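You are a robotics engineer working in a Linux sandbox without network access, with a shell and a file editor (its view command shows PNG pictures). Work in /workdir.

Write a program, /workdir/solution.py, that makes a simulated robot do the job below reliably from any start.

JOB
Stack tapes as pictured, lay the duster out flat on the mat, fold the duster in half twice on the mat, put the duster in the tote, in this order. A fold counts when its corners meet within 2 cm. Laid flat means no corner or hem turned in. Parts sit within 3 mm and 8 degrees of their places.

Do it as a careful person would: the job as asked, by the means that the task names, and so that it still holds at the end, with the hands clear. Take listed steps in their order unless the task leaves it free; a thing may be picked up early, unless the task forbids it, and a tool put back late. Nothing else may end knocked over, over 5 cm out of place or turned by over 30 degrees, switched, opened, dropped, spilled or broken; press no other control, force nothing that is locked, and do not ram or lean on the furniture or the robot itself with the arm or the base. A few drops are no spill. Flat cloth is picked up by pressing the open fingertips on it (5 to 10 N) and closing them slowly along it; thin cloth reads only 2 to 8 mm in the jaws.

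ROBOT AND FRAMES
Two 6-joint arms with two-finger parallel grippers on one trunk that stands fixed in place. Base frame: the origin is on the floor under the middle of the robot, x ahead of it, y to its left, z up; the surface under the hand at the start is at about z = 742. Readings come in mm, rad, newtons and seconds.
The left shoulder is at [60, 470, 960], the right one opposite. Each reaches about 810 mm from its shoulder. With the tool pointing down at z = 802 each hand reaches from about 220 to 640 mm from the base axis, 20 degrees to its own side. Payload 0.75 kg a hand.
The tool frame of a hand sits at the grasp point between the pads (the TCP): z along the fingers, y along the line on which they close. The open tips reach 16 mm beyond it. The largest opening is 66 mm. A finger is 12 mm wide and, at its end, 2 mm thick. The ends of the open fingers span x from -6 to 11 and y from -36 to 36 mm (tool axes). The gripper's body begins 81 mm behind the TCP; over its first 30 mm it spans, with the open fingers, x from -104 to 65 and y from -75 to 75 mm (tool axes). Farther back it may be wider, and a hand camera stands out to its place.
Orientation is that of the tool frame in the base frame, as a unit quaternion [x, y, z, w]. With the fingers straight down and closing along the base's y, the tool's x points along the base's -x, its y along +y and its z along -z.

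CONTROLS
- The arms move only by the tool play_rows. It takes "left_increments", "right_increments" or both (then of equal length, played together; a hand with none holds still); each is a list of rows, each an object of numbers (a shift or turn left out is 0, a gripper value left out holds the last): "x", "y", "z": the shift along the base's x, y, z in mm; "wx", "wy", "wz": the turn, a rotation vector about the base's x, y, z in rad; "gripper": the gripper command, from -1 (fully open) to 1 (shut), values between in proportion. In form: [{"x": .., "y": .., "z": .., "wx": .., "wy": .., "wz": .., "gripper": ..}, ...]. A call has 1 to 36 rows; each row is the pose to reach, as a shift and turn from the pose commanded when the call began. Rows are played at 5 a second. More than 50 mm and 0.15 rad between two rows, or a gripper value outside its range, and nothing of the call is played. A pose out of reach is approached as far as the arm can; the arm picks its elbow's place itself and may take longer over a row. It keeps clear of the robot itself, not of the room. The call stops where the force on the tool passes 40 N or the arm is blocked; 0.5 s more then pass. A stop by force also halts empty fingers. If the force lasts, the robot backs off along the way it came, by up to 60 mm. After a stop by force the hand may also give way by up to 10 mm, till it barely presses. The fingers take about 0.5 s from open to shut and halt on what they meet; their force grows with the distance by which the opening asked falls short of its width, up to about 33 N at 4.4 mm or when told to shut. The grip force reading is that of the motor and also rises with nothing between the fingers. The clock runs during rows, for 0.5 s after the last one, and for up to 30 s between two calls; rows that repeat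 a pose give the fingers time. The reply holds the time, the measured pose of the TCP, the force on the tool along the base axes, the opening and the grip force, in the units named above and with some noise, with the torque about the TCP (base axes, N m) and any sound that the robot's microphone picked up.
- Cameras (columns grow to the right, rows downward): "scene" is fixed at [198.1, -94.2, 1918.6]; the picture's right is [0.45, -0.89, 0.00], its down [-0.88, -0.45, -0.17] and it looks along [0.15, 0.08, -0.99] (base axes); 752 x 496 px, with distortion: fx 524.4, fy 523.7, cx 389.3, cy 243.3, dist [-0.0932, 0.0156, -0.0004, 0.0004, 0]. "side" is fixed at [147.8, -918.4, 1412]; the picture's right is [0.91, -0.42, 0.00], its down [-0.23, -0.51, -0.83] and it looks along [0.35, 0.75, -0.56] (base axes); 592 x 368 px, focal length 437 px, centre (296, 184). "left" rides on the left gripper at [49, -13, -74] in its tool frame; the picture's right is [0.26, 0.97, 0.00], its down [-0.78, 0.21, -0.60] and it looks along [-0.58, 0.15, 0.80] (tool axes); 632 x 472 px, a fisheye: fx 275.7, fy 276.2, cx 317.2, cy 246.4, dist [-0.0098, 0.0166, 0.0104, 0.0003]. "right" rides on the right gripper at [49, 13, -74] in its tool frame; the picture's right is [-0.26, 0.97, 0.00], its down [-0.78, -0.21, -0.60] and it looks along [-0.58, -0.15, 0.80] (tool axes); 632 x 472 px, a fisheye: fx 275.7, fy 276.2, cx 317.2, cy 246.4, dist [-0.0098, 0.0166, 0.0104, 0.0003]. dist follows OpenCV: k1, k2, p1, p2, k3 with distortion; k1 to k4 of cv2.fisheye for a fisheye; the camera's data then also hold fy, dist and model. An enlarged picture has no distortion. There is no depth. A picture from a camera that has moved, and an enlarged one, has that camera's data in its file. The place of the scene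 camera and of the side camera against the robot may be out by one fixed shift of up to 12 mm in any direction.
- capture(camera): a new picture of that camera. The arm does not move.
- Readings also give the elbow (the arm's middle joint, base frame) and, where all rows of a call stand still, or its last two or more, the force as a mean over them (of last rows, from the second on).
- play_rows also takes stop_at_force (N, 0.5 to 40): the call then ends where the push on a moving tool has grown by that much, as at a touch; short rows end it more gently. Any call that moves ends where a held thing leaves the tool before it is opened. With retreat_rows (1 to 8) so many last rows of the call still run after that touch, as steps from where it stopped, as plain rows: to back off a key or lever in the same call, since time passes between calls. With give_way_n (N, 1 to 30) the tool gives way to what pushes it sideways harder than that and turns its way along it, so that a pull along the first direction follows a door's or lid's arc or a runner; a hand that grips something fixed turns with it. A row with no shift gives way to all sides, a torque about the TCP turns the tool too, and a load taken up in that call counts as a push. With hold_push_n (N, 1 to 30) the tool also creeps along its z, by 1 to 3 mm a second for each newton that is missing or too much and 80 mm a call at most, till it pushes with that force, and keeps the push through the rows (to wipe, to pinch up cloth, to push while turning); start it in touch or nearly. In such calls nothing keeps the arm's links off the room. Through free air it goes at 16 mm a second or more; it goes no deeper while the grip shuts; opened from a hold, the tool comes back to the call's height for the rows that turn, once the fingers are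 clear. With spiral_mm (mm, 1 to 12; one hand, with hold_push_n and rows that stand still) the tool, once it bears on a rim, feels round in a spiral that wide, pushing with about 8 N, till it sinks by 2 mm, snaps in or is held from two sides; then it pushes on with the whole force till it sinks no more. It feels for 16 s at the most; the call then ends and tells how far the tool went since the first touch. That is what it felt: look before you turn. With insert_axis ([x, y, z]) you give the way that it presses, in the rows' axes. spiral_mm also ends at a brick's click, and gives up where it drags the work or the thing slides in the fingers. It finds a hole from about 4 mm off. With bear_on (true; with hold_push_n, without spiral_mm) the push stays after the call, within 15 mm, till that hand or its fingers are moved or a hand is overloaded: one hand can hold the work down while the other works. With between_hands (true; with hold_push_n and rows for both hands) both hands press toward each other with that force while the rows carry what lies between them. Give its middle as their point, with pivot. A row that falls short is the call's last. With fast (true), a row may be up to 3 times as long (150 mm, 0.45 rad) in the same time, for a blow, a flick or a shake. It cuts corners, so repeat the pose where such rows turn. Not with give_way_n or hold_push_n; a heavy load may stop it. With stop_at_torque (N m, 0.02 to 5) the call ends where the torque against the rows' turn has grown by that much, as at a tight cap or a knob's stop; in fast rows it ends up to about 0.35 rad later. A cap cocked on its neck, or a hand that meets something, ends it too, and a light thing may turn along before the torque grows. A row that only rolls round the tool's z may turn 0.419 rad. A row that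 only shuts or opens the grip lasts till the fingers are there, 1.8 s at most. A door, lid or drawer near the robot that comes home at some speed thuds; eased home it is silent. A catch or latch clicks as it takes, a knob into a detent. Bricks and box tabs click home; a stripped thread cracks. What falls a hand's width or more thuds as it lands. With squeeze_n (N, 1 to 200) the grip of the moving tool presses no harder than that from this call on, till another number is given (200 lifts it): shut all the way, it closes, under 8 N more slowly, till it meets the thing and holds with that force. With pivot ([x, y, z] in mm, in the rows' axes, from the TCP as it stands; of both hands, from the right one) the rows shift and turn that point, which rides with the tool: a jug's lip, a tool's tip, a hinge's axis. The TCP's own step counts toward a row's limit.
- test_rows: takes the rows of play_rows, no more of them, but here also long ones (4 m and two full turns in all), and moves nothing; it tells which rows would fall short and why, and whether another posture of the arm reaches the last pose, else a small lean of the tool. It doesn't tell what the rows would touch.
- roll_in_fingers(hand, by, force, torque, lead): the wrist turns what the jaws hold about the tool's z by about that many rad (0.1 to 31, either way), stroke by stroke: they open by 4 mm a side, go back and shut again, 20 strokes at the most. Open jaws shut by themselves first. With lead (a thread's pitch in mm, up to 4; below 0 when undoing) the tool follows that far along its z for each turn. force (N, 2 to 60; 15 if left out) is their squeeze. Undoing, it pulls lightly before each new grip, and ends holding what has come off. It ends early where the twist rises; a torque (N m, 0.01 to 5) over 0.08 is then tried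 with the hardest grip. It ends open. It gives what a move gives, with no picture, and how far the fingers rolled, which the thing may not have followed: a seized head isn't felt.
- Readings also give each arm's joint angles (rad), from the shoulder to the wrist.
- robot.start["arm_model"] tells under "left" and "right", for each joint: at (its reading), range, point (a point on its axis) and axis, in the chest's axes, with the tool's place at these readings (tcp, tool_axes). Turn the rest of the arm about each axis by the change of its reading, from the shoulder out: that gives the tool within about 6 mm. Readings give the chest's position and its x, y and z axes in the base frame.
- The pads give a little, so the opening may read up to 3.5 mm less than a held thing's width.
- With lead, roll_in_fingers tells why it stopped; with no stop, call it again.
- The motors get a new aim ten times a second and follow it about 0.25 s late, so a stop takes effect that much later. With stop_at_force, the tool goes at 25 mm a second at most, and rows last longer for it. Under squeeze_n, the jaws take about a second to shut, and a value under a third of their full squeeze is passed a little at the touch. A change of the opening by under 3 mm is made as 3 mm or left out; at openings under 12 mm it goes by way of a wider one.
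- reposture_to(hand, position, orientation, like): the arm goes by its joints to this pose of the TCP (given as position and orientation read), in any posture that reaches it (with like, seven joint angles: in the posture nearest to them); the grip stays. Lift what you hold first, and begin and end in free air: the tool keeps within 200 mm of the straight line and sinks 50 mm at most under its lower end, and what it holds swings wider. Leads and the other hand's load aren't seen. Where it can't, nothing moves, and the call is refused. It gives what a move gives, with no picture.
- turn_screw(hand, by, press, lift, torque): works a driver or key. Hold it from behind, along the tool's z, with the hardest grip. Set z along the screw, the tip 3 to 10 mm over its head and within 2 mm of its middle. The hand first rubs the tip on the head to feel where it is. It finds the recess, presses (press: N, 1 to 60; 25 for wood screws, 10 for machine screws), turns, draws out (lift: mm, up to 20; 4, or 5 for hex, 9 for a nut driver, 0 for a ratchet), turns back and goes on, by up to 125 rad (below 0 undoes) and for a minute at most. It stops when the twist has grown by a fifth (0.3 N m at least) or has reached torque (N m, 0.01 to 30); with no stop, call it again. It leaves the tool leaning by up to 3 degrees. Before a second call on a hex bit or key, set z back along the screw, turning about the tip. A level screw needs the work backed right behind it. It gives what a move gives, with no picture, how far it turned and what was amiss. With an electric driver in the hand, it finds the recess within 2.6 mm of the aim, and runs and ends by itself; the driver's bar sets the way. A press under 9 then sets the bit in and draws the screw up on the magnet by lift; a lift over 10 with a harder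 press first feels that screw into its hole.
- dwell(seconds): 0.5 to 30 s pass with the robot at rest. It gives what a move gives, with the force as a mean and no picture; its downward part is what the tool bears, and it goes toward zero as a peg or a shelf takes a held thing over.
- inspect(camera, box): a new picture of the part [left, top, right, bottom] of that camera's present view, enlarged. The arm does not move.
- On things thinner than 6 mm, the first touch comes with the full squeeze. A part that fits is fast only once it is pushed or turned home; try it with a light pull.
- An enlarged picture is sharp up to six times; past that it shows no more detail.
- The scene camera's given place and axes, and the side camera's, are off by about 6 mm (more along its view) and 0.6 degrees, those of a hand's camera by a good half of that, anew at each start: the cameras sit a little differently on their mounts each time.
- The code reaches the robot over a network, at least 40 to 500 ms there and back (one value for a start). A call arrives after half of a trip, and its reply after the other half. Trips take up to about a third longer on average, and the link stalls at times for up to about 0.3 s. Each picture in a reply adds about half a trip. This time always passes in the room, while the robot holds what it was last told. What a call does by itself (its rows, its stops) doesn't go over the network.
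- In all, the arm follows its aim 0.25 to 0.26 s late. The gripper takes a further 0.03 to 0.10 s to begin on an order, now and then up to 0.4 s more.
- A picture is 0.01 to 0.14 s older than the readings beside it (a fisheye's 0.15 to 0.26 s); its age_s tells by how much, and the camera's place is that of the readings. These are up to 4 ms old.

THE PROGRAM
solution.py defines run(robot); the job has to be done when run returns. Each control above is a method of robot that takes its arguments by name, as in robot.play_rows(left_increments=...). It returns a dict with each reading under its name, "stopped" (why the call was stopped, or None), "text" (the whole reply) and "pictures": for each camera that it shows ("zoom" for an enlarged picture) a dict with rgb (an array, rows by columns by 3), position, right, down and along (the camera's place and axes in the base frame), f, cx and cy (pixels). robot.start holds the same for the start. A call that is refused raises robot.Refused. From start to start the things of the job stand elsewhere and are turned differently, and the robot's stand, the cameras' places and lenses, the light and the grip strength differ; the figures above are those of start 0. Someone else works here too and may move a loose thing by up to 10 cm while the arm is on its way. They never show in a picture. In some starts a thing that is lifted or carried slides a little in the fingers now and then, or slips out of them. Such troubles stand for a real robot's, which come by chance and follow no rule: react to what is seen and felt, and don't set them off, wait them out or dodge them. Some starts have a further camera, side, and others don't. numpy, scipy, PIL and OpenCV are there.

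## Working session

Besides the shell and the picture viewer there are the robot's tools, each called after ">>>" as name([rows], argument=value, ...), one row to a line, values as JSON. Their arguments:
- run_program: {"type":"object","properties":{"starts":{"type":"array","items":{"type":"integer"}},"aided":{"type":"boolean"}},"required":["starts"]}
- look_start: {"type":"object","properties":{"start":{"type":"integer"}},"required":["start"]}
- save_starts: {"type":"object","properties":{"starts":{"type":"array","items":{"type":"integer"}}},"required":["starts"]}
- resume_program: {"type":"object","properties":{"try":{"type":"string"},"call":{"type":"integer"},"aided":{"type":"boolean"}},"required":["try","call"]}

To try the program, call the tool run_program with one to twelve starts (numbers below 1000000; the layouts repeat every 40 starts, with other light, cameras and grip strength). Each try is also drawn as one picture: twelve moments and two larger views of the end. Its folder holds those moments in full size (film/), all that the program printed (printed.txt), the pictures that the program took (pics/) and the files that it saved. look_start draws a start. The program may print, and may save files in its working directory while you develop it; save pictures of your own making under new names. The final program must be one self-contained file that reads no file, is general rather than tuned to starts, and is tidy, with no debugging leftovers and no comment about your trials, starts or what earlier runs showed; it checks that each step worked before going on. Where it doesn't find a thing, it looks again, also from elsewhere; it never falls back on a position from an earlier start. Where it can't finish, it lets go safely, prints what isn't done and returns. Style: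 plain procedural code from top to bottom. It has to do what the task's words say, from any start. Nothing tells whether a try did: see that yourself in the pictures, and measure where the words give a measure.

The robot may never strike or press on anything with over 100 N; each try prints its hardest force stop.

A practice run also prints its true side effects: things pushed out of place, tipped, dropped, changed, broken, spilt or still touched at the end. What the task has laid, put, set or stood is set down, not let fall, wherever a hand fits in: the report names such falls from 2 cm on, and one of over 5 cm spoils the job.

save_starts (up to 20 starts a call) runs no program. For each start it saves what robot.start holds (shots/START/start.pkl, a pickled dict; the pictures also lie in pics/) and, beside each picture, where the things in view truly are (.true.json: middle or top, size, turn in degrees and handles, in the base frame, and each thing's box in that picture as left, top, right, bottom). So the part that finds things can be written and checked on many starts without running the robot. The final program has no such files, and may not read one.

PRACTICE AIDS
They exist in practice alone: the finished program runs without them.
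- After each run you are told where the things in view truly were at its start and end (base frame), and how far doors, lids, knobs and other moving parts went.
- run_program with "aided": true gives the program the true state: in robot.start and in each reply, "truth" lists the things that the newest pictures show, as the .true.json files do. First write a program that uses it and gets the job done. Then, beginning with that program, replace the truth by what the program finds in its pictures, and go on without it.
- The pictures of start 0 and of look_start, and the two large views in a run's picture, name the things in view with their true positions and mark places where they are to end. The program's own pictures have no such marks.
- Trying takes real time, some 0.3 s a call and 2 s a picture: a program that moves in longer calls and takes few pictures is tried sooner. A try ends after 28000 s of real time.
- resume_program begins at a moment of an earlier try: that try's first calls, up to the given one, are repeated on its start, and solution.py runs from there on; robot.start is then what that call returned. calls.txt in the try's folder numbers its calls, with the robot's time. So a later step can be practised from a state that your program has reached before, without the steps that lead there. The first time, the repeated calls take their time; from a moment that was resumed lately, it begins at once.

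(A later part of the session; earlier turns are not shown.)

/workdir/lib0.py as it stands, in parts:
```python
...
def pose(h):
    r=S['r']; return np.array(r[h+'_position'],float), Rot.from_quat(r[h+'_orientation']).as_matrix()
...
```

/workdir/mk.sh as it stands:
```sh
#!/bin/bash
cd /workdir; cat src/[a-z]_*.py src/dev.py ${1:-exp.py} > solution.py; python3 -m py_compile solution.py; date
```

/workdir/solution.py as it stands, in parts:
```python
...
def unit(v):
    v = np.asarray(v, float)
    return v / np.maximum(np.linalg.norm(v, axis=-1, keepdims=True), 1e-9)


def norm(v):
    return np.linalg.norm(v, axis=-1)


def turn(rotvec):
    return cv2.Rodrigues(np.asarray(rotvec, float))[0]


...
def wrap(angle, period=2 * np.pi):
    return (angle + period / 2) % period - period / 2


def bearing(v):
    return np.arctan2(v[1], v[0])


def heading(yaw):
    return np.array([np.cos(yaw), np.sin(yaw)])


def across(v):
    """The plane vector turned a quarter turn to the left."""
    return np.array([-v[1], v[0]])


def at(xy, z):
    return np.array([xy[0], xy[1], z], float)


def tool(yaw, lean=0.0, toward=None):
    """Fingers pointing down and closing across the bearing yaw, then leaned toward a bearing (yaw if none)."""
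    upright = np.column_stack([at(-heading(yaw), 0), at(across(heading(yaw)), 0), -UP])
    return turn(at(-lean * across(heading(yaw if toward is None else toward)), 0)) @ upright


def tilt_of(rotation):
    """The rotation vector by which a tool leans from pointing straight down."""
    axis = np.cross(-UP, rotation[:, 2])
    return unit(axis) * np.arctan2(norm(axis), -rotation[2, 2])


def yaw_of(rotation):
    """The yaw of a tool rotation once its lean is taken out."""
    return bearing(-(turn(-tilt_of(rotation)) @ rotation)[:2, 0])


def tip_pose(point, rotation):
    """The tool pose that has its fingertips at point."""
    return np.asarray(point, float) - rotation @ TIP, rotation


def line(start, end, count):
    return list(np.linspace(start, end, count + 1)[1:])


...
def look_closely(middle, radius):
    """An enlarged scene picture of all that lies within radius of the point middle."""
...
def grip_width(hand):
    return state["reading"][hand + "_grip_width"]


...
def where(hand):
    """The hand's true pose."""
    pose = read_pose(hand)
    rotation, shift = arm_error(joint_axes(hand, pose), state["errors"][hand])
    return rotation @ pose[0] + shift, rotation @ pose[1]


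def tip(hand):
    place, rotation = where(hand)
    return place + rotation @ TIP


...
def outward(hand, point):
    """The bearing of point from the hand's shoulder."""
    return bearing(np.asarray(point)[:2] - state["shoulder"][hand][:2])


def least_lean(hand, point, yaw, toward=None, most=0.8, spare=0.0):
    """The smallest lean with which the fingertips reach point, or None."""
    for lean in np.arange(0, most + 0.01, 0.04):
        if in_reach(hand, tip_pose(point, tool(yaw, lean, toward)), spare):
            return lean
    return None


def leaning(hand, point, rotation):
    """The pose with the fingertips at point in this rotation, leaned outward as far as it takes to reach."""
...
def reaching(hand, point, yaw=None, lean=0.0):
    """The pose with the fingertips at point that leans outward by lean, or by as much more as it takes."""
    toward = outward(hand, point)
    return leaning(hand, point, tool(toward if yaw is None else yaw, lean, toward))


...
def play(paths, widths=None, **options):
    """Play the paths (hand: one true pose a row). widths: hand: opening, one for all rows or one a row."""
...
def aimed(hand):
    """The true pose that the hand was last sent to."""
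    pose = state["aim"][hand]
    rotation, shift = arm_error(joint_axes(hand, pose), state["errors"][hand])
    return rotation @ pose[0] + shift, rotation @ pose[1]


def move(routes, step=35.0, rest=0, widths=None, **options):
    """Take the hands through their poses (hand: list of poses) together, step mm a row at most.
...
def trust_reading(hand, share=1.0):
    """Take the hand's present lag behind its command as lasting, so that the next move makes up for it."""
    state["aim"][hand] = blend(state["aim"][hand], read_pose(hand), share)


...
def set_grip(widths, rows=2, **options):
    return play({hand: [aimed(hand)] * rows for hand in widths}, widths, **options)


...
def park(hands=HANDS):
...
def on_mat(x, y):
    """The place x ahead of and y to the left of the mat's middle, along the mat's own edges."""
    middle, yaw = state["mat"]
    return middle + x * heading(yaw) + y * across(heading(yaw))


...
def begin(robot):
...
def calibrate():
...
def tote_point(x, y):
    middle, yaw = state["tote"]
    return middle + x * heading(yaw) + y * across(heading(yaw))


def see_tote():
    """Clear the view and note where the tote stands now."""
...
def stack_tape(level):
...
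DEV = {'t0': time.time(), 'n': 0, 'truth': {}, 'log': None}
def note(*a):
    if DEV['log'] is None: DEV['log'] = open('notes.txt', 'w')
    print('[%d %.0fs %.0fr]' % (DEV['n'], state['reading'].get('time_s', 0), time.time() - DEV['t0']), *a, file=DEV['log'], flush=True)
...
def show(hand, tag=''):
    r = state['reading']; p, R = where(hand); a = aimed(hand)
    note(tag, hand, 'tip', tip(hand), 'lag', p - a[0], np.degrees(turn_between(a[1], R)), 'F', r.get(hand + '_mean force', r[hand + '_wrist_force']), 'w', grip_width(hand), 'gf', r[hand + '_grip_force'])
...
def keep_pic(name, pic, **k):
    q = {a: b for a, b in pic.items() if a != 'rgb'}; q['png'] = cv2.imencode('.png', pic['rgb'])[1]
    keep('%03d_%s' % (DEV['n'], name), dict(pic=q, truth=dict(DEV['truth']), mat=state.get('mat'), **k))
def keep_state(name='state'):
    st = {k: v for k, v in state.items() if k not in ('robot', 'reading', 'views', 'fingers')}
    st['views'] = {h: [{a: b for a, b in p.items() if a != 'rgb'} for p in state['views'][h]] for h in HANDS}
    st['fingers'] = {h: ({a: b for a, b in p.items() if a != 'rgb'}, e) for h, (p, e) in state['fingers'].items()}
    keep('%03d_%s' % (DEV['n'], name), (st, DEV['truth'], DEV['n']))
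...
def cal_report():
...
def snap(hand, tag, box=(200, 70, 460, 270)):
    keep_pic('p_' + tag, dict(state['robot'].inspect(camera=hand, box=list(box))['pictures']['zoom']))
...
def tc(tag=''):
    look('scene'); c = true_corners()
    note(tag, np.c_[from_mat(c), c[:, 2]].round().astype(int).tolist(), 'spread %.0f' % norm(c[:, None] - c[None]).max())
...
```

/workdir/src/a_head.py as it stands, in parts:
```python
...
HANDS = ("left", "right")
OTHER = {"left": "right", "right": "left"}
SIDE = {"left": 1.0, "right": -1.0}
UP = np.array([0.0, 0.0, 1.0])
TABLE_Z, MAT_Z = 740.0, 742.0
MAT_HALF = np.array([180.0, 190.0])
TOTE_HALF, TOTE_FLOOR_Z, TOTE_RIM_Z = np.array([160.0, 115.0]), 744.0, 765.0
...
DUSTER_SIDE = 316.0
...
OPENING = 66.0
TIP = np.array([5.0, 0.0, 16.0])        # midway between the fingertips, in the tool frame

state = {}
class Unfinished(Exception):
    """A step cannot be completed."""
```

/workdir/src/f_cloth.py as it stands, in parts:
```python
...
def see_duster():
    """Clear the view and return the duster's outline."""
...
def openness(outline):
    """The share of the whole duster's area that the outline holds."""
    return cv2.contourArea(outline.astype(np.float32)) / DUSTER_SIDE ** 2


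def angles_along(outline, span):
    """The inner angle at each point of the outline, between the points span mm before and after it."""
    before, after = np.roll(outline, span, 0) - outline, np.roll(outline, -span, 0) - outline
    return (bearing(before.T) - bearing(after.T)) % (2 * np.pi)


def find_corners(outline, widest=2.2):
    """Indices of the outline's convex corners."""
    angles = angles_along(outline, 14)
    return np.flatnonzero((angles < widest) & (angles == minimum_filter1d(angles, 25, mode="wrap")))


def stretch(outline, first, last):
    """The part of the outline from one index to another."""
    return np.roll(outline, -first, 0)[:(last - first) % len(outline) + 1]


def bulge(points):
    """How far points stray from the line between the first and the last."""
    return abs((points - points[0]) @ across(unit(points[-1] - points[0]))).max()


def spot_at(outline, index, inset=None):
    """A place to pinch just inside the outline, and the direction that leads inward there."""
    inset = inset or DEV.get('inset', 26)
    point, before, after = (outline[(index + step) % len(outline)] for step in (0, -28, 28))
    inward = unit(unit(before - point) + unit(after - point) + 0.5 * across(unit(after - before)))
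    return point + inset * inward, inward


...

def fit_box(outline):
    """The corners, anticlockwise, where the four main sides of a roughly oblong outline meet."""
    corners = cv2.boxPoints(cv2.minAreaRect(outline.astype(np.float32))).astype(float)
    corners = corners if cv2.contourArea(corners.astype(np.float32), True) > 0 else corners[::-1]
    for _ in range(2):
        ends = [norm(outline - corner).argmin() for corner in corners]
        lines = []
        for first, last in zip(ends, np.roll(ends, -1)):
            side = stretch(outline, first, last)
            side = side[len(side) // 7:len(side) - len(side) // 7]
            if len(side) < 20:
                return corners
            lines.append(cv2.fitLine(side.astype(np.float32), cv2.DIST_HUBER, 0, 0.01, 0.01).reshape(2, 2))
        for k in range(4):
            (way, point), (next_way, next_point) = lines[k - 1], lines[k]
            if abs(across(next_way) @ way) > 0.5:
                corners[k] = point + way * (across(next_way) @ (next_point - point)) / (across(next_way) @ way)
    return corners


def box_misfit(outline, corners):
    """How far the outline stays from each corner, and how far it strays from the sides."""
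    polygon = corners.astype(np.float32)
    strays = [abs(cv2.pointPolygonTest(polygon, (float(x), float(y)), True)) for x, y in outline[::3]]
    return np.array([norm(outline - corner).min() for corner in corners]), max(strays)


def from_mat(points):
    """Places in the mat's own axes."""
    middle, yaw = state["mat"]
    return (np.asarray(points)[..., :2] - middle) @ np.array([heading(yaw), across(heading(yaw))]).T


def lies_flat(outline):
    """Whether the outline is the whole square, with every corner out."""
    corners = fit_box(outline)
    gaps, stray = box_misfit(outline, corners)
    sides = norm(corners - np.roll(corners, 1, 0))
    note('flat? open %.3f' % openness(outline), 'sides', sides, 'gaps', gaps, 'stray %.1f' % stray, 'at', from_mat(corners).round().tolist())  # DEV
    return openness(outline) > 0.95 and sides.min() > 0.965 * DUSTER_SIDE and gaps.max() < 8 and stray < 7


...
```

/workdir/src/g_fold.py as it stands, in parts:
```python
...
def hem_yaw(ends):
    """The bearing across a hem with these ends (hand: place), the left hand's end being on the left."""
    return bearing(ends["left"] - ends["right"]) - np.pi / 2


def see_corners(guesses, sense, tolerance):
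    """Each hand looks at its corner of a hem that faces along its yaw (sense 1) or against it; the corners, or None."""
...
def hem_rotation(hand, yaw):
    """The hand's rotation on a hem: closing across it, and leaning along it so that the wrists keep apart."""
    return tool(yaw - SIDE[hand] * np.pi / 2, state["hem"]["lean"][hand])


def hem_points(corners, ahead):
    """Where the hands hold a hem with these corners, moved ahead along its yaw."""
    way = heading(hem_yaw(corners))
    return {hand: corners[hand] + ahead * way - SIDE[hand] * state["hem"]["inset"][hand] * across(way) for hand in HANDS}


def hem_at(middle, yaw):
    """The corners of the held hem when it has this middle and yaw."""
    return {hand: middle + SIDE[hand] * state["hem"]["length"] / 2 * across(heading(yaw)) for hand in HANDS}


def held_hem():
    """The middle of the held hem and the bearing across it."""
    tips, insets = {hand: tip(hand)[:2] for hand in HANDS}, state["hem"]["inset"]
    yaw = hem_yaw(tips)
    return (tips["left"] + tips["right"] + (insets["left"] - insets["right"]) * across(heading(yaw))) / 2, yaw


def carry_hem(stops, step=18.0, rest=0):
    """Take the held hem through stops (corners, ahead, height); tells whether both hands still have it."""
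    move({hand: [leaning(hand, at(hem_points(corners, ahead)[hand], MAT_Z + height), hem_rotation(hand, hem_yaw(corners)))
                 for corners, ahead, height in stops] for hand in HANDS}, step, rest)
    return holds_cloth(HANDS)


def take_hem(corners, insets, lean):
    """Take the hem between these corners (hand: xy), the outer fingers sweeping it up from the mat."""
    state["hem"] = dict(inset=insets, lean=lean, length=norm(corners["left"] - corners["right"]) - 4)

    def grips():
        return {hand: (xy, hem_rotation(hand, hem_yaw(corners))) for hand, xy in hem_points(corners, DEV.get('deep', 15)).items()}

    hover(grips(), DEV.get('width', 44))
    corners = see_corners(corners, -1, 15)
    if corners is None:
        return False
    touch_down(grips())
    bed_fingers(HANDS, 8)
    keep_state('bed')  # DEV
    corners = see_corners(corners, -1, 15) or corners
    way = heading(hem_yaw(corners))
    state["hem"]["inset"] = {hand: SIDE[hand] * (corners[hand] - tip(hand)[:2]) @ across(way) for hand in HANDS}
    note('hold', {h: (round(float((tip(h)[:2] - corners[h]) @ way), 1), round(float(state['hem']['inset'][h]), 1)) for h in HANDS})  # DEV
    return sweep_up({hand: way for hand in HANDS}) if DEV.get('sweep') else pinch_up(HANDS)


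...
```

View /workdir/tmp/m.png

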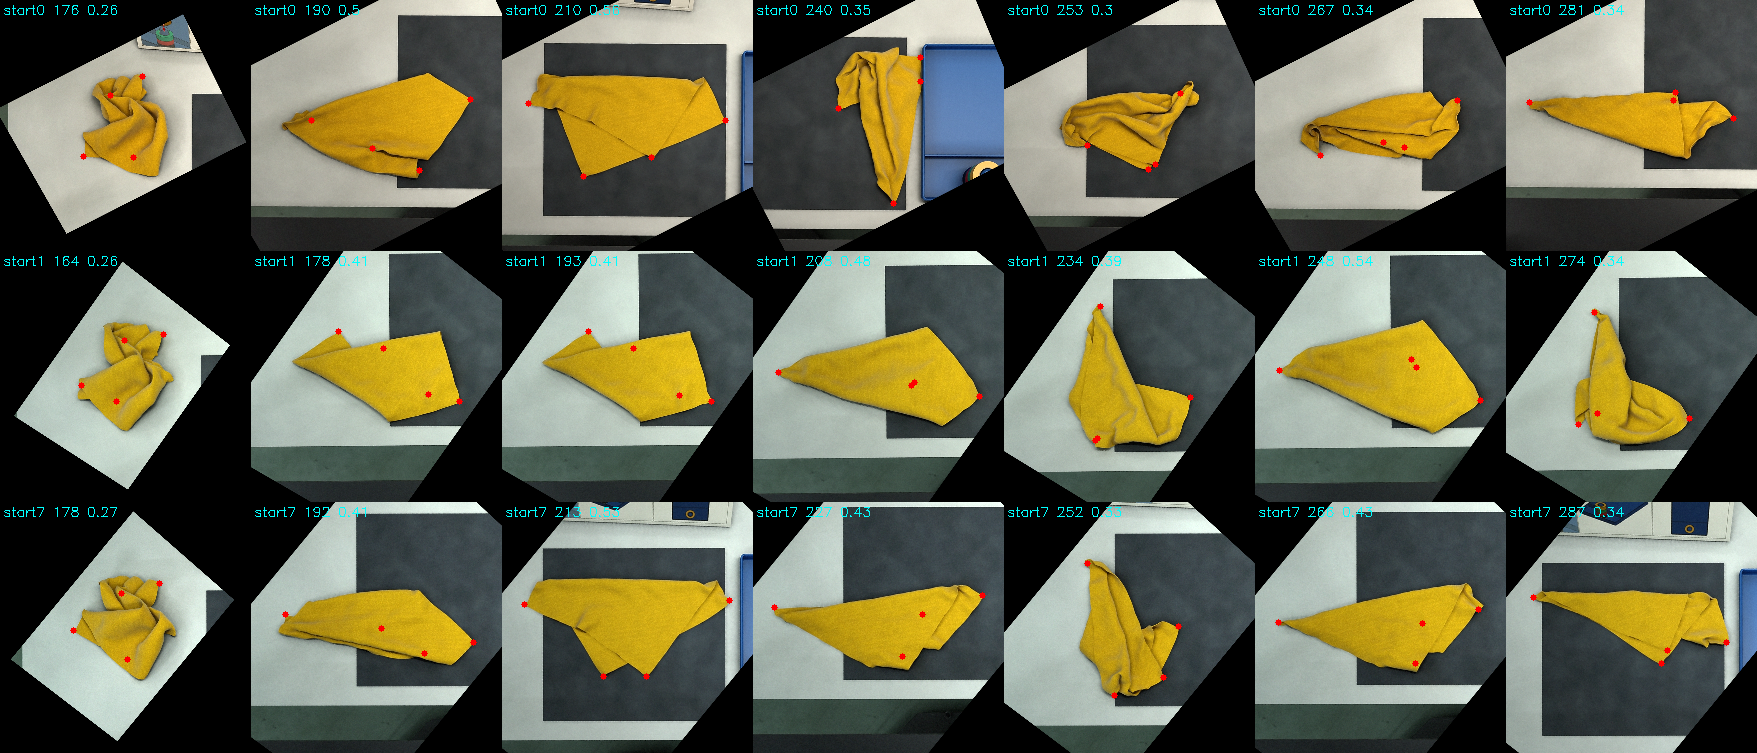

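```bash
cd /workdir; cp -r src tmp/src_before_rewrite; python3 - <<'EOF'
s=open('src/f_cloth.py').read()
head=s[:s.index('def spot_at(')]
mid=s[s.index('def fit_box('):s.index('def lies_flat(')]
open('src/f_cloth.py','w').write(head+mid+'''def sides_of(corners):
    return norm(np.roll(corners, -1, 0) - corners)


def overhang(points):
    """How far points lie outside the mat."""
    return (abs(from_mat(points)) - MAT_HALF).max()


def lies_flat(outline):
    """Whether the outline is the whole square on the mat, with every corner out."""
    corners = fit_box(outline)
    gaps, stray = box_misfit(outline, corners)
    note('flat? open %.3f' % openness(outline), 'sides', sides_of(corners), 'gaps', gaps, 'stray %.1f' % stray, 'at', from_mat(corners).round().tolist())  # DEV
    return (openness(outline) > 0.95 and sides_of(corners).min() > 0.965 * DUSTER_SIDE and gaps.max() < 9 and stray < 9
            and overhang(corners) < 8)


''')
open('src/g_grip.py','w').write('''# ---------------------------------------------------------------- taking hold of the duster

def clear_of_body(pose):
    """Whether the gripper keeps clear of the plate on which the arms stand."""
    points = pose[0] + GRIPPER_HULL @ pose[1].T
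    return not ((points[:, 0] < BODY_FRONT_X + 18) & (points[:, 2] < BODY_TOP_Z + 12)).any()


def spot_at(outline, index, freedom=0.8):
    """A place just inside the outline, the bearing that leads inward there, and how far a grip may turn from it."""
    point, before, after = (outline[(index + step) % len(outline)] for step in (0, -28, 28))
    inward = unit(unit(before - point) + unit(after - point) + 0.5 * across(unit(after - before)))
    return point + (17 if freedom > 0.6 else 10) * inward, bearing(inward), freedom


def plan_grip(hand, outline, spot, wanted=None, top_only=False):
    """The best way for the hand to take the cloth at a spot: (cost, place, rotation, inward direction), or None.

    The fingers straddle the edge and take every layer; with top_only both stand on the cloth and take one."""
    anchor, middle, freedom = spot
    polygon, options = outline.astype(np.float32), []
    for angle in middle + np.linspace(-freedom, freedom, 9):
        way = heading(angle)
        depth = next((d for d in range(40) if cv2.pointPolygonTest(polygon, tuple(anchor - d * way), False) < 0), 40)
        place = anchor + (GRIP_SPAN / 2 + (5 if top_only else -GRIP_MARGIN) - depth) * way
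        yaw = outward(hand, place) + wrap(angle + np.pi / 2 - outward(hand, place), np.pi)
        lean = least_lean(hand, at(place, MAT_Z), yaw, most=0.72, spare=12)
        if lean is not None and clear_of_body(tip_pose(at(place, MAT_Z), turn(at(-0.08 * across(way), 0)) @ tool(yaw, lean))):
            options.append((lean + 0.4 * abs(wrap(angle - (middle if wanted is None else wanted))), place, tool(yaw, lean), way))
    return min(options, key=lambda option: option[0]) if options else None


def holds_cloth(hands):
    return all(0.6 < grip_width(hand) < 20 for hand in hands)


def roll_of(hand):
    """The slope of the line between the two fingertips."""
    return np.arcsin(where(hand)[1][2, 1])


def press(rolls, push, rows=3):
    """Press the fingertips on the cloth at these slopes; returns each hand's slope and height."""
    paths = {}
    for hand, roll in rolls.items():
        place, rotation = aimed(hand)
        axis = unit(np.cross(rotation[:, 1], UP))
        paths[hand] = [tip_pose(place + rotation @ TIP, turn(np.clip(roll - roll_of(hand), -0.14, 0.14) * axis) @ rotation)] * rows
    play(paths, hold_push_n=push, insert_axis=[0, 0, -1])
    return {hand: np.array([roll_of(hand), tip(hand)[2]]) for hand in rolls}


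def bed_fingers(hands, push=7.0):
    """Rock the pressing hands to find the slope at which they sink lowest, where both fingertips bear."""
    rolls = {hand: 0.0 for hand in hands}
    press(rolls, push, 7)
    for _ in range(2):
        up, down = (press({hand: rolls[hand] + rock for hand in hands}, push) for rock in (0.065, -0.065))
        shifts = {hand: (up[hand][0] + down[hand][0]) / 2 - (up[hand][1] - down[hand][1]) / grip_width(hand) - rolls[hand] for hand in hands}
        rolls = {hand: rolls[hand] + np.clip(shifts[hand], -0.07, 0.07) for hand in hands}
        note('bed', {h: (np.degrees([up[h][0], down[h][0], rolls[h]]).round(1).tolist(), round(float(up[h][1]), 2), round(float(down[h][1]), 2)) for h in hands})  # DEV
        if max(map(abs, shifts.values())) < 0.04:
            break
    for _ in range(3):
        press(rolls, push)
        if max(abs(roll_of(hand) - rolls[hand]) for hand in hands) < 0.01:
            break


def hover(grips):
    """Bring the open fingertips over their places (hand: (xy, rotation))."""
    routes = {}
    for hand, (xy, rotation) in grips.items():
        above = at(xy - 90 * rotation[:2, 2], MAT_Z + 150)
        routes[hand] = [leaning(hand, above, rotation), leaning(hand, at(xy, MAT_Z + 60), rotation)]
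    return move(routes, rest=1, widths={hand: GRIP_SPAN for hand in grips})


def touch_down(grips):
    """Lower the fingertips onto their places (hand: (xy, rotation)) and bed them; tells whether they got there."""
    for height in (32, 15, 1):
        for hand in grips:
            trust_reading(hand)
        if not move({hand: [tip_pose(at(xy, MAT_Z + height), rotation)] for hand, (xy, rotation) in grips.items()}, step=12):
            return False
    for hand in grips: show(hand, 'near %s' % (tip(hand) - at(grips[hand][0], MAT_Z)))  # DEV
    bed_fingers(grips)
    return True


def shut_and_lift(hands):
    """Shut the fingers and raise the hands clear; tells whether every hand has the cloth."""
    set_grip({hand: 0.0 for hand in hands}, 1)
    move({hand: [leaning(hand, aimed(hand)[0] + aimed(hand)[1] @ TIP + 45 * UP, aimed(hand)[1])] for hand in hands}, step=12, rest=1)
    for hand in hands:
        trust_reading(hand)
        show(hand, 'lifted')  # DEV
    return holds_cloth(hands)


def pinch_up(hands):
    """Close the pressing fingers slowly, which gathers the top layer alone, and lift."""
    openings = np.linspace(GRIP_SPAN - 5, 12, 5)
    play({hand: [aimed(hand)] * len(openings) for hand in hands}, {hand: openings for hand in hands})
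    return shut_and_lift(hands)


def sweep_up(inward):
    """While one finger pins the cloth, the other sweeps up its edge (hand: direction into the cloth); then lift."""
    shares = np.arange(1, 7) / 6
    openings = GRIP_SPAN + shares * (12 - GRIP_SPAN)
    paths = {}
    for hand, way in inward.items():
        place, rotation = aimed(hand)
        sense = np.sign(rotation[:2, 1] @ way)
        outer = place + rotation @ TIP - sense * GRIP_SPAN / 2 * rotation[:, 1]
        paths[hand] = []
        for share, opening in zip(shares, openings):
            rolled = turn(at(-0.15 * share * across(way), 0)) @ rotation
            travel = GRIP_SPAN - opening + 6 * min(1, 3 * share)
            paths[hand].append(tip_pose(outer + at(travel * way, 0) + sense * opening / 2 * rolled[:, 1], rolled))
    before = {hand: tip(hand)[:2] + grip_width(hand) / 2 * way for hand, way in inward.items()}  # DEV
    play(paths, {hand: openings for hand in inward})
    for hand, way in inward.items(): show(hand, 'swept, pin moved %.1f roll %.1f' % ((tip(hand)[:2] + grip_width(hand) / 2 * way - before[hand]) @ way, np.degrees(roll_of(hand))))  # DEV
    return shut_and_lift(inward)


def take(plans, top_only=False):
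    """Carry out planned grips (hand: plan); tells whether every hand has the cloth."""
    grips = {hand: plan[1:3] for hand, plan in plans.items()}
    note('take', {h: (from_mat(p[1]).round().tolist(), round(float(np.degrees(bearing(p[3])))), round(float(norm(tilt_of(p[2]))), 2)) for h, p in plans.items()}, 'top' * top_only)  # DEV
    if not (hover(grips) and touch_down(grips)):
        return False
    return pinch_up(plans) if top_only else sweep_up({hand: plan[3] for hand, plan in plans.items()})


def hand_yaw(hand):
    """The hand's yaw, counted from its arm's bearing so that it tells how far the wrist is wound."""
    place, rotation = aimed(hand)
    return outward(hand, place) + wrap(yaw_of(rotation) - outward(hand, place))


def carry(routes, yaws, step=25.0, rest=0):
    """Take the fingertips through points (hand: list), turning the hands evenly to yaws; tells whether they still hold."""
    poses = {}
    for hand, points in routes.items():
        start = hand_yaw(hand)
        poses[hand] = []
        for point, share in zip(points, np.arange(1, len(points) + 1) / len(points)):
            twist = np.clip(start + share * (yaws[hand] - start) - outward(hand, point), -2.6, 2.6)
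            poses[hand].append(reaching(hand, point, outward(hand, point) + twist))
    move(poses, step, rest)
    return holds_cloth(routes)


def release(hands=HANDS):
    """Open the fingers slowly and draw the hands back, up and apart."""
    openings = np.linspace(14, 30, 3)
    play({hand: [aimed(hand)] * len(openings) for hand in hands}, {hand: openings for hand in hands})
    routes = {}
    for hand in hands:
        place, rotation = aimed(hand)
        point = place + rotation @ TIP
        away = 45 * unit((point - tip(OTHER[hand]))[:2]) * (len(hands) > 1)
        routes[hand] = [leaning(hand, point + 60 * UP, rotation), leaning(hand, point + at(away - 70 * rotation[:2, 2], 130), rotation)]
    move(routes, 20)


def give_up(hands=HANDS):
    """Lower whatever the hands still hold onto the table and let go of it."""
    note('GIVE UP', {h: grip_width(h) for h in hands})  # DEV
    for hand in hands:
        if not holds_cloth([hand]) and len(hands) > 1:
            release([hand])
            park([hand])
    holding = [hand for hand in hands if holds_cloth([hand])]
    if holding:
        carry({hand: [at((max(tip(hand)[0], BODY_FRONT_X + 130), tip(hand)[1]), z) for z in (tip(hand)[2], MAT_Z + 25)] for hand in holding},
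              {hand: hand_yaw(hand) for hand in holding})
    if holding or len(hands) == 1:
        release(holding or hands)
    return False


''')
open('src/h_spread.py','w').write('''# ---------------------------------------------------------------- laying the duster flat

def hang_and_trail(plan, top_only):
    """Lift the duster by one spot until it hangs free and trail it down leftward, which lays a corner bare."""
    if not take({"left": plan}, top_only):
        return give_up(["left"])
    x = max(on_mat(-70, 0)[0], 365)
    start = next(at((x, y), MAT_Z + 425) for y in np.arange(on_mat(0, -160)[1], 400, 10)
                 if least_lean("left", at((x, y), MAT_Z + 425), 0, outward("left", (x, y)), 1.15, 8) is not None)
    end = at(start[:2] + (10, 470), MAT_Z + 10)
    yaw = hand_yaw("left") + bearing(start - end) - bearing(plan[3])
    yaws = {"left": outward("left", end) + np.clip(wrap(yaw - outward("left", end)), -1.8, 1.8)}
    top = at(plan[1] + 0.3 * (start[:2] - plan[1]), start[2] + 20)
    if not carry({"left": line(tip("left"), top, 4) + line(top, start, 4)}, yaws, 35, 5):
        return give_up(["left"])
    bend = at(start[:2] + 0.25 * (end - start)[:2], start[2] - 50)
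    carry({"left": line(start, bend, 2) + line(bend, end, 6)}, yaws)
    release(["left"])


def fetch(plan):
    """The right hand draws the duster to where the left one reaches it."""
    if not take({"right": plan}):
        return give_up(["right"])
    goal = at((max(on_mat(-100, 0)[0], 350), 90), MAT_Z + 10)
    carry({"right": [tip("right") + 160 * UP, goal + 160 * UP, goal]}, {"right": outward("right", goal)})
    release(["right"])


def pull(hand):
    """The force across the arm's plane, where the joints' friction hardly shows."""
    force = np.array(state["reading"].get(hand + "_mean force", state["reading"][hand + "_wrist_force"]))
    return -SIDE[hand] * force[:2] @ across(heading(outward(hand, tip(hand))))


def carry_both(stops, span, yaws, step=25.0, rest=0):
    """Take the hands, span apart across the mat, through stops (x and y on the mat, height)."""
    return carry({hand: [at(on_mat(x, y + SIDE[hand] * span / 2), MAT_Z + height) for x, y, height in stops] for hand in HANDS},
                 yaws, step, rest)


def spread(plans, body, by_hem, top_only=False):
    """Lift the duster by two grips, draw it taut and trail it down over the mat.

    body is a point within the cloth. Held by a hem, it is laid down with the same face up."""
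    if not take(plans, top_only):
        return give_up()
    held = (tip("left") - tip("right"))[:2]
    middle, span = (tip("left") + tip("right"))[:2] / 2, norm(held) - 6
    swing = wrap(state["mat"][1] + np.pi / 2 - bearing(held))
    yaws = {hand: hand_yaw(hand) + swing for hand in HANDS}
    away = by_hem and (body - middle) @ across(held) > 0
    free = DUSTER_SIDE - 20 if by_hem else 255
    side = 0 if by_hem else 40
    high = on_mat(-60, side)
    routes = {hand: [at(middle + share ** 2 * (high - middle) + SIDE[hand] * span / 2 * heading(bearing(held) + swing * share ** 2),
                        MAT_Z + (free + 30) * min(1, 1.3 * share)) for share in np.linspace(0.15, 1, 7)] for hand in HANDS}
    if not carry(routes, yaws, 30, 3):
        return give_up()
    for _ in range(8):
        note('  span', round(span), round(norm(tip('left') - tip('right')), 1), 'pull %.1f %.1f' % (pull('left'), pull('right')), grip_width('left'), grip_width('right'))  # DEV
        if pull("left") + pull("right") > 3.5 or not by_hem or norm(tip("left") - tip("right")) > DUSTER_SIDE - 22:
            break
        span += 8
        carry_both([(-60, side, free + 30)], span, yaws, 30, 2)
    span = norm(tip("left") - tip("right")) - 2
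    note('taut', round(span), 'away', away, 'swing %.2f' % swing)  # DEV
    centre = max(0, BODY_FRONT_X + 258 - state["mat"][0][0])
    reach = DUSTER_SIDE / 2 - TAB
    if away:
        approach = [(-222, side, free + 30), (-222, side, free - 20)]
        trail = [(-120, side, free - 45), (centre + reach - 25, side, 32)]
        end = centre + reach
    else:
        first = 205 if by_hem else 150
        approach = [(first, side, free + 30), (first - 10, side, free + 8)]
        end = centre - reach if by_hem else BODY_FRONT_X + 130 - state["mat"][0][0]
        trail = [(first - 120, side, free - 25), (end + 25, side, 32)]
    if not carry_both(approach, span, yaws, 25, 3):
        return give_up()
    for hand in HANDS:
        trust_reading(hand, 0.5)
    carry_both(trail, span, yaws, 22)
    for hand in HANDS:
        trust_reading(hand)
    carry_both([(end, side, 14)], span, yaws, 12, 1)
    for hand in HANDS: show(hand, 'down %s' % from_mat(tip(hand)))  # DEV
    release()


def share_out(outline, spots, wanted=None, top_only=(False, False)):
    """Two spots dealt to the hands in the way that suits them best: (cost, plans), or None."""
    options = []
    for order in ((0, 1), (1, 0)):
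        swing = abs(wrap(bearing(spots[order[0]][0] - spots[order[1]][0]) - np.pi / 2))
        plans = {hand: plan_grip(hand, outline, spots[k], wanted, top_only[k]) for hand, k in zip(HANDS, order)} if swing < 1.9 else {}
        if plans and all(plans.values()):
            options.append((swing + sum(plan[0] for plan in plans.values()), plans))
    return min(options, key=lambda option: option[0]) if options else None


def hem_grips(outline, top_only, favour):
    """Grips at two corners that have a whole straight hem between them, or None; favour is the best way for it to face."""
    corners = find_corners(outline, 2.0)
    angles = angles_along(outline, 30)
    options = []
    for first in corners:
        for last in corners:
            hem = stretch(outline, first, last)
            length = norm(hem[-1] - hem[0])
            if not 0.86 < length / DUSTER_SIDE < 1.05 or len(hem) > 1.2 * length or bulge(hem) > 26:
                continue
            inward = across(unit(hem[-1] - hem[0]))
            dealt = share_out(outline, [spot_at(outline, first), spot_at(outline, last)], bearing(inward), [top_only] * 2)
            if dealt:
                doubt = abs(length - 0.98 * DUSTER_SIDE) / 10 + bulge(hem) / 8 + abs(angles[[first, last]] - np.pi / 2).sum() / 0.3
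                options.append((doubt + 0.3 * dealt[0] + inward @ favour, dealt[1]))
    note('hems', np.round(sorted(o[0] for o in options), 1))  # DEV
    return min(options, key=lambda option: option[0])[1] if options else None


def slant_grips(outline):
    """Where the outline spans a diagonal: a grip at one end, and one on a hem some way short of the other."""
    thinned = outline[::2]
    lengths = norm(thinned[:, None] - thinned[None])
    ends = 2 * np.array(np.unravel_index(lengths.argmax(), lengths.shape))
    note('diameter', lengths.max().round())  # DEV
    if lengths.max() < 1.25 * DUSTER_SIDE:
        return None
    options = []
    for corner, opposite in (ends, ends[::-1]):
        axis = unit(outline[opposite] - outline[corner])
        for step in (-100, -80, -60, 60, 80, 100):
            index = (opposite + step) % len(outline)
            aside = abs((outline[index] - outline[opposite]) @ across(axis))
            dealt = aside > 0.45 * abs(step) and share_out(outline, [spot_at(outline, corner), spot_at(outline, index, 0.5)])
            if dealt:
                beyond = (index + 15 * np.sign(step)) % len(outline)
                crooked = bulge(stretch(outline, *((opposite, beyond) if step > 0 else (beyond, opposite))))
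                options.append((abs(aside / abs(step) - 0.71) * 100 + 2 * crooked - 0.3 * aside + 5 * dealt[0], dealt[1]))
    return min(options, key=lambda option: option[0])[1] if options else None


def loose_end(hand, outline, spurned, top_only=False):
    """A grip at the spot within the hand's reach that is most likely a corner, or None."""
    merit = norm(outline - outline.mean(0)) - 25 * abs(angles_along(outline, 20) - np.pi / 2)
    for place in spurned:
        merit -= 150 * (norm(outline - place) < 70)
    plans = (plan_grip(hand, outline, spot_at(outline, index), top_only=top_only) for index in np.argsort(-merit)[::4])
    return next((plan for plan in plans if plan), None)


def lay_flat():
    """Open the duster step by step until it lies flat on the mat; its outline."""
    steps, spurned = [], []
    for _ in range(DEV.get('steps', 24)):
        outline = see_duster()
        if lies_flat(outline):
            return outline
        share, hems = openness(outline), next((k for k, step in enumerate(steps[::-1]) if step != "hem"), len(steps))
        doubled = share < 0.56
        hem = (share > 0.75 and hems < 6 or share > 0.44 and steps[-1:] == ["slant"] or share > 0.56 and hems < 2) and \\
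            hem_grips(outline, doubled, heading(np.pi / 2 * (0, 0, 2, 0, 1, -1)[hems]))
        slant = not hem and steps[-1:] == ["hang"] and slant_grips(outline)
        steps.append("hem" if hem else "slant" if slant else "hang")
        note('ACTION', steps[-1])  # DEV
        if hem or slant:
            spread(hem or slant, outline.mean(0), bool(hem), bool(hem) and doubled)
            spurned = []
            continue
        top_only = steps[-3:] == ["hang"] * 3 and steps.count("hang") % 2 == 1
        plan = loose_end("left", outline, spurned, top_only)
        if plan:
            hang_and_trail(plan, top_only)
            spurned = [tip("left")[:2]]
        elif loose_end("right", outline, []):
            fetch(loose_end("right", outline, []))
        else:
            break
    raise Unfinished("the duster could not be laid flat")


''')
s=open('src/a_head.py').read()
s=s.replace('''TIP = np''','''BODY_FRONT_X, BODY_TOP_Z = 175.0, 835.0
GRIPPER_HULL = np.array([(x, side * y, z) for side in (-1, 1) for x, y, z in
                         ((65, 78, -81), (-20, 78, -81), (-109, 35, -81), (75, 20, -70), (10, 55, -55), (60, 60, -150))])
GRIP_SPAN, GRIP_MARGIN = 38.0, 11.0     # the opening for cloth, and how far outside its edge the outer finger lands
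TAB = 14.0                              # how far a held edge falls beyond the fingers when they let go
TIP = np''')
open('src/a_head.py','w').write(s)
EOF
git --version 2>/dev/null; mv src/g_fold.py src/i_fold.py; python3 - <<'EOF'
s=open('/workdir/src/i_fold.py').read()
head=s[:s.index('def take_hem(')]
open('/workdir/src/i_fold.py','w').write(head+'''def take_hem(corners, leans):
    """Sweep up the hem between these corners (hand: xy) with both hands; tells whether they have it."""
    state["hem"] = dict(inset={hand: 12.0 for hand in HANDS}, lean=leans, length=norm(corners["left"] - corners["right"]) - 4)

    def grips():
        return {hand: (xy, hem_rotation(hand, hem_yaw(corners))) for hand, xy in hem_points(corners, GRIP_SPAN / 2 - GRIP_MARGIN).items()}

    corners = hover(grips()) and see_corners(corners, -1, 18)
    if not corners or not touch_down(grips()):
        return False
    keep_state('bed')  # DEV
    corners = see_corners(corners, -1, 15) or corners
    way = heading(hem_yaw(corners))
    state["hem"]["inset"] = {hand: SIDE[hand] * (corners[hand] - tip(hand)[:2]) @ across(way) for hand in HANDS}
    state["hem"]["depth"] = {hand: (tip(hand)[:2] - corners[hand]) @ way + GRIP_SPAN / 2 for hand in HANDS}
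    note('hold', {h: (round(float(state['hem']['depth'][h]), 1), round(float(state['hem']['inset'][h]), 1)) for h in HANDS})  # DEV
    return sweep_up({hand: way for hand in HANDS})


def lay_on(guesses, sense):
    """Bring the held hem down on the one whose corners lie near guesses, moving along its yaw (sense 1) or against it."""
    if not carry_hem([(guesses, -90 * sense, 78)], rest=2):
        return give_up()
    corners = see_corners(guesses, sense, 70) or guesses
    keep_state('mid'); tc('mid')  # DEV
    tab = DEV.get('tab', TAB)
    for distance, height in ((tab + 28, 42), (tab + 11, 25), (tab, 15)):
        for hand in HANDS:
            trust_reading(hand)
        carry_hem([(corners, -distance * sense, height)], 12, 1)
    for hand in HANDS: show(hand, 'low %s' % ((tip(hand) - at(hem_points(corners, -tab * sense)[hand], MAT_Z + 15)) @ turn(hem_yaw(corners) * UP))); snap(hand, 'low' + hand)  # DEV
    keep_state('low')  # DEV
    held = holds_cloth(HANDS)
    release()
    return held


def near_end(outline):
    """The two corners (hand: xy) of the outline's side that faces the robot."""
    corners = fit_box(outline)
    right, left = sorted(corners[np.argsort(from_mat(corners)[:, 0])[:2]], key=lambda corner: corner[1])
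    return dict(left=left, right=right)


def fold_once(outline):
    """Hang the flat duster up by its near hem, turn it and lay it down doubled over, the crease toward the tote."""
    if not take_hem(near_end(outline), dict(left=0.0, right=0.0)):
        return give_up()
    keep_state('held')  # DEV
    start, start_yaw = held_hem()
    mat_x, mat_y = state["mat"][0]
    free, half, yaw = DUSTER_SIDE - 22, DUSTER_SIDE / 2, state["mat"][1] - np.pi / 2
    goal = on_mat(max(-12, BODY_FRONT_X + 265 - mat_x) - 15, min(MAT_HALF[1] - 20, 150 - mat_y))
    run_up = np.clip(235 - goal[1], 40, 100)
    corners = hem_at(goal, yaw)
    rise = [(hem_at(start + share ** 2 * (goal - start), start_yaw + share ** 2 * (yaw - start_yaw)), -run_up * share ** 2,
             (free + 22) * min(1, 1.3 * share)) for share in np.linspace(0.15, 1, 7)]
    if not carry_hem(rise, 30, 5):
        return give_up()
    for hand in HANDS:
        trust_reading(hand, 0.5)
        show(hand, 'top')  # DEV
    carry_hem([(corners, 12 - run_up, free + 8), (corners, 60, free - 28), (corners, 95, free - 45), (corners, half + 5, free - half)])
    for hand in HANDS:
        trust_reading(hand, 0.5)
        show(hand, 'turn')  # DEV
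    return lay_on(corners, -1)


def fold_again(outline):
    """Draw the oblong nearer by its near end, then turn that end over onto the other."""
    if not take_hem(near_end(outline), dict(left=0.48, right=0.58)):
        return give_up()
    keep_state('held'); tc('held')  # DEV
    for hand in HANDS: snap(hand, 'held' + hand, (230, 110, 430, 260))  # DEV
    start, yaw = held_hem()
    far = start + (max(on_mat(-10, 0)[0], BODY_FRONT_X + 280) - start[0]) / np.cos(yaw) * heading(yaw)
    corners = hem_at(far, yaw)
    if not carry_hem([(corners, ((start - far) @ heading(yaw) - 190) / 2, 115), (corners, -190, 170)], rest=1):
        return give_up()
    for hand in HANDS:
        trust_reading(hand, 0.5)
    carry_hem([(corners, -165, 145)])
    return lay_on(corners, 1)


def is_folded(outline, length):
    """Whether the outline is a neat oblong of this length and half the duster's width."""
    corners = fit_box(outline)
    gaps, stray = box_misfit(outline, corners)
    excess = np.sort(sides_of(corners)) - np.repeat([DUSTER_SIDE / 2, length], 2)
    note('folded? open %.3f' % openness(outline), 'sides', sides_of(corners), 'gaps', gaps, 'stray %.1f' % stray, 'at', from_mat(corners).round().tolist())  # DEV
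    return -20 < excess.min() and excess.max() < 20 and stray < 20


# ---------------------------------------------------------------- into the tote

def put_in_tote(outline):
    """Sweep up the folded duster's closed edge and draw it low over the rim into the tote."""
    corners = fit_box(outline)
    near, far = sorted(corners[np.argsort(from_mat(corners)[:, 1])[:2]], key=lambda corner: corner[0])
    way = across(unit(far - near))
    plan = plan_grip("right", outline, ((near + far) / 2 + 10 * way, bearing(way), 0.15))
    if not plan or not take({"right": plan}):
        return give_up(["right"])
    keep_state('held'); tc('held')  # DEV
    yaws = {"right": hand_yaw("right") + wrap(state["tote"][1] + np.pi / 2 - bearing(way))}
    route = [at(plan[1] - 50 * way, MAT_Z + 75), at(tote_point(45, TOTE_HALF[1] + 70), MAT_Z + 100), at(tote_point(45, 60), MAT_Z + 100)]
    if not carry({"right": route}, yaws, 20, 1):
        return give_up(["right"])
    tc('rim')  # DEV
    for stops in (((-6, 90), (-33, 60), (-53, 30)), ((-63, 12),)):
        trust_reading("right")
        carry({"right": [at(tote_point(45, y), TOTE_FLOOR_Z + height) for y, height in stops]}, yaws, 12, 1)
    held = holds_cloth(["right"])
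    release(["right"])
    return held


''')
EOF
cat > exp.py <<'EOF'
@guarded
def run(robot):
    DEV['steps'] = 10
    begin(robot); calibrate(); cal_report()
    for level in range(4): stack_tape(level)
    note('TAPES DONE'); keep_state('tapes')
    o = lay_flat(); note('FLAT')
    fold_once(o); o = see_duster(); note('FOLD1', is_folded(o, DUSTER_SIDE)); tc()
    fold_again(o); o = see_duster(); note('FOLD2', is_folded(o, DUSTER_SIDE / 2)); tc('F2')
    see_tote(); put_in_tote(o); park(); tc('END'); keep_pic('p_end', look_closely(at(tote_point(45, 0), MAT_Z), 150))
EOF
./mk.sh; grep -n "^def run" -A12 runs/010_start0/solution.py | tail -n 14; ls runs/010_start0/*_state.pkl runs/010_start1/*_state.pkl runs/010_start7/*_state.pkl | xargs -n1 basename | tr '\n' ' '
```

```text
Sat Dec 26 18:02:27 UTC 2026
1352:def run(robot):
1353-    begin(robot); calibrate()
1354-    for level in range(4):
1355-        stack_tape(level)
1356-    lay_flat()
176_state.pkl 190_state.pkl 210_state.pkl 240_state.pkl 253_state.pkl 267_state.pkl 281_state.pkl 308_state.pkl 322_state.pkl 164_state.pkl 178_state.pkl 193_state.pkl 208_state.pkl 234_state.pkl 248_state.pkl 274_state.pkl 288_state.pkl 311_state.pkl 178_state.pkl 192_state.pkl 213_state.pkl 227_state.pkl 252_state.pkl 266_state.pkl 287_state.pkl 301_state.pkl 321_state.pkl 
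```

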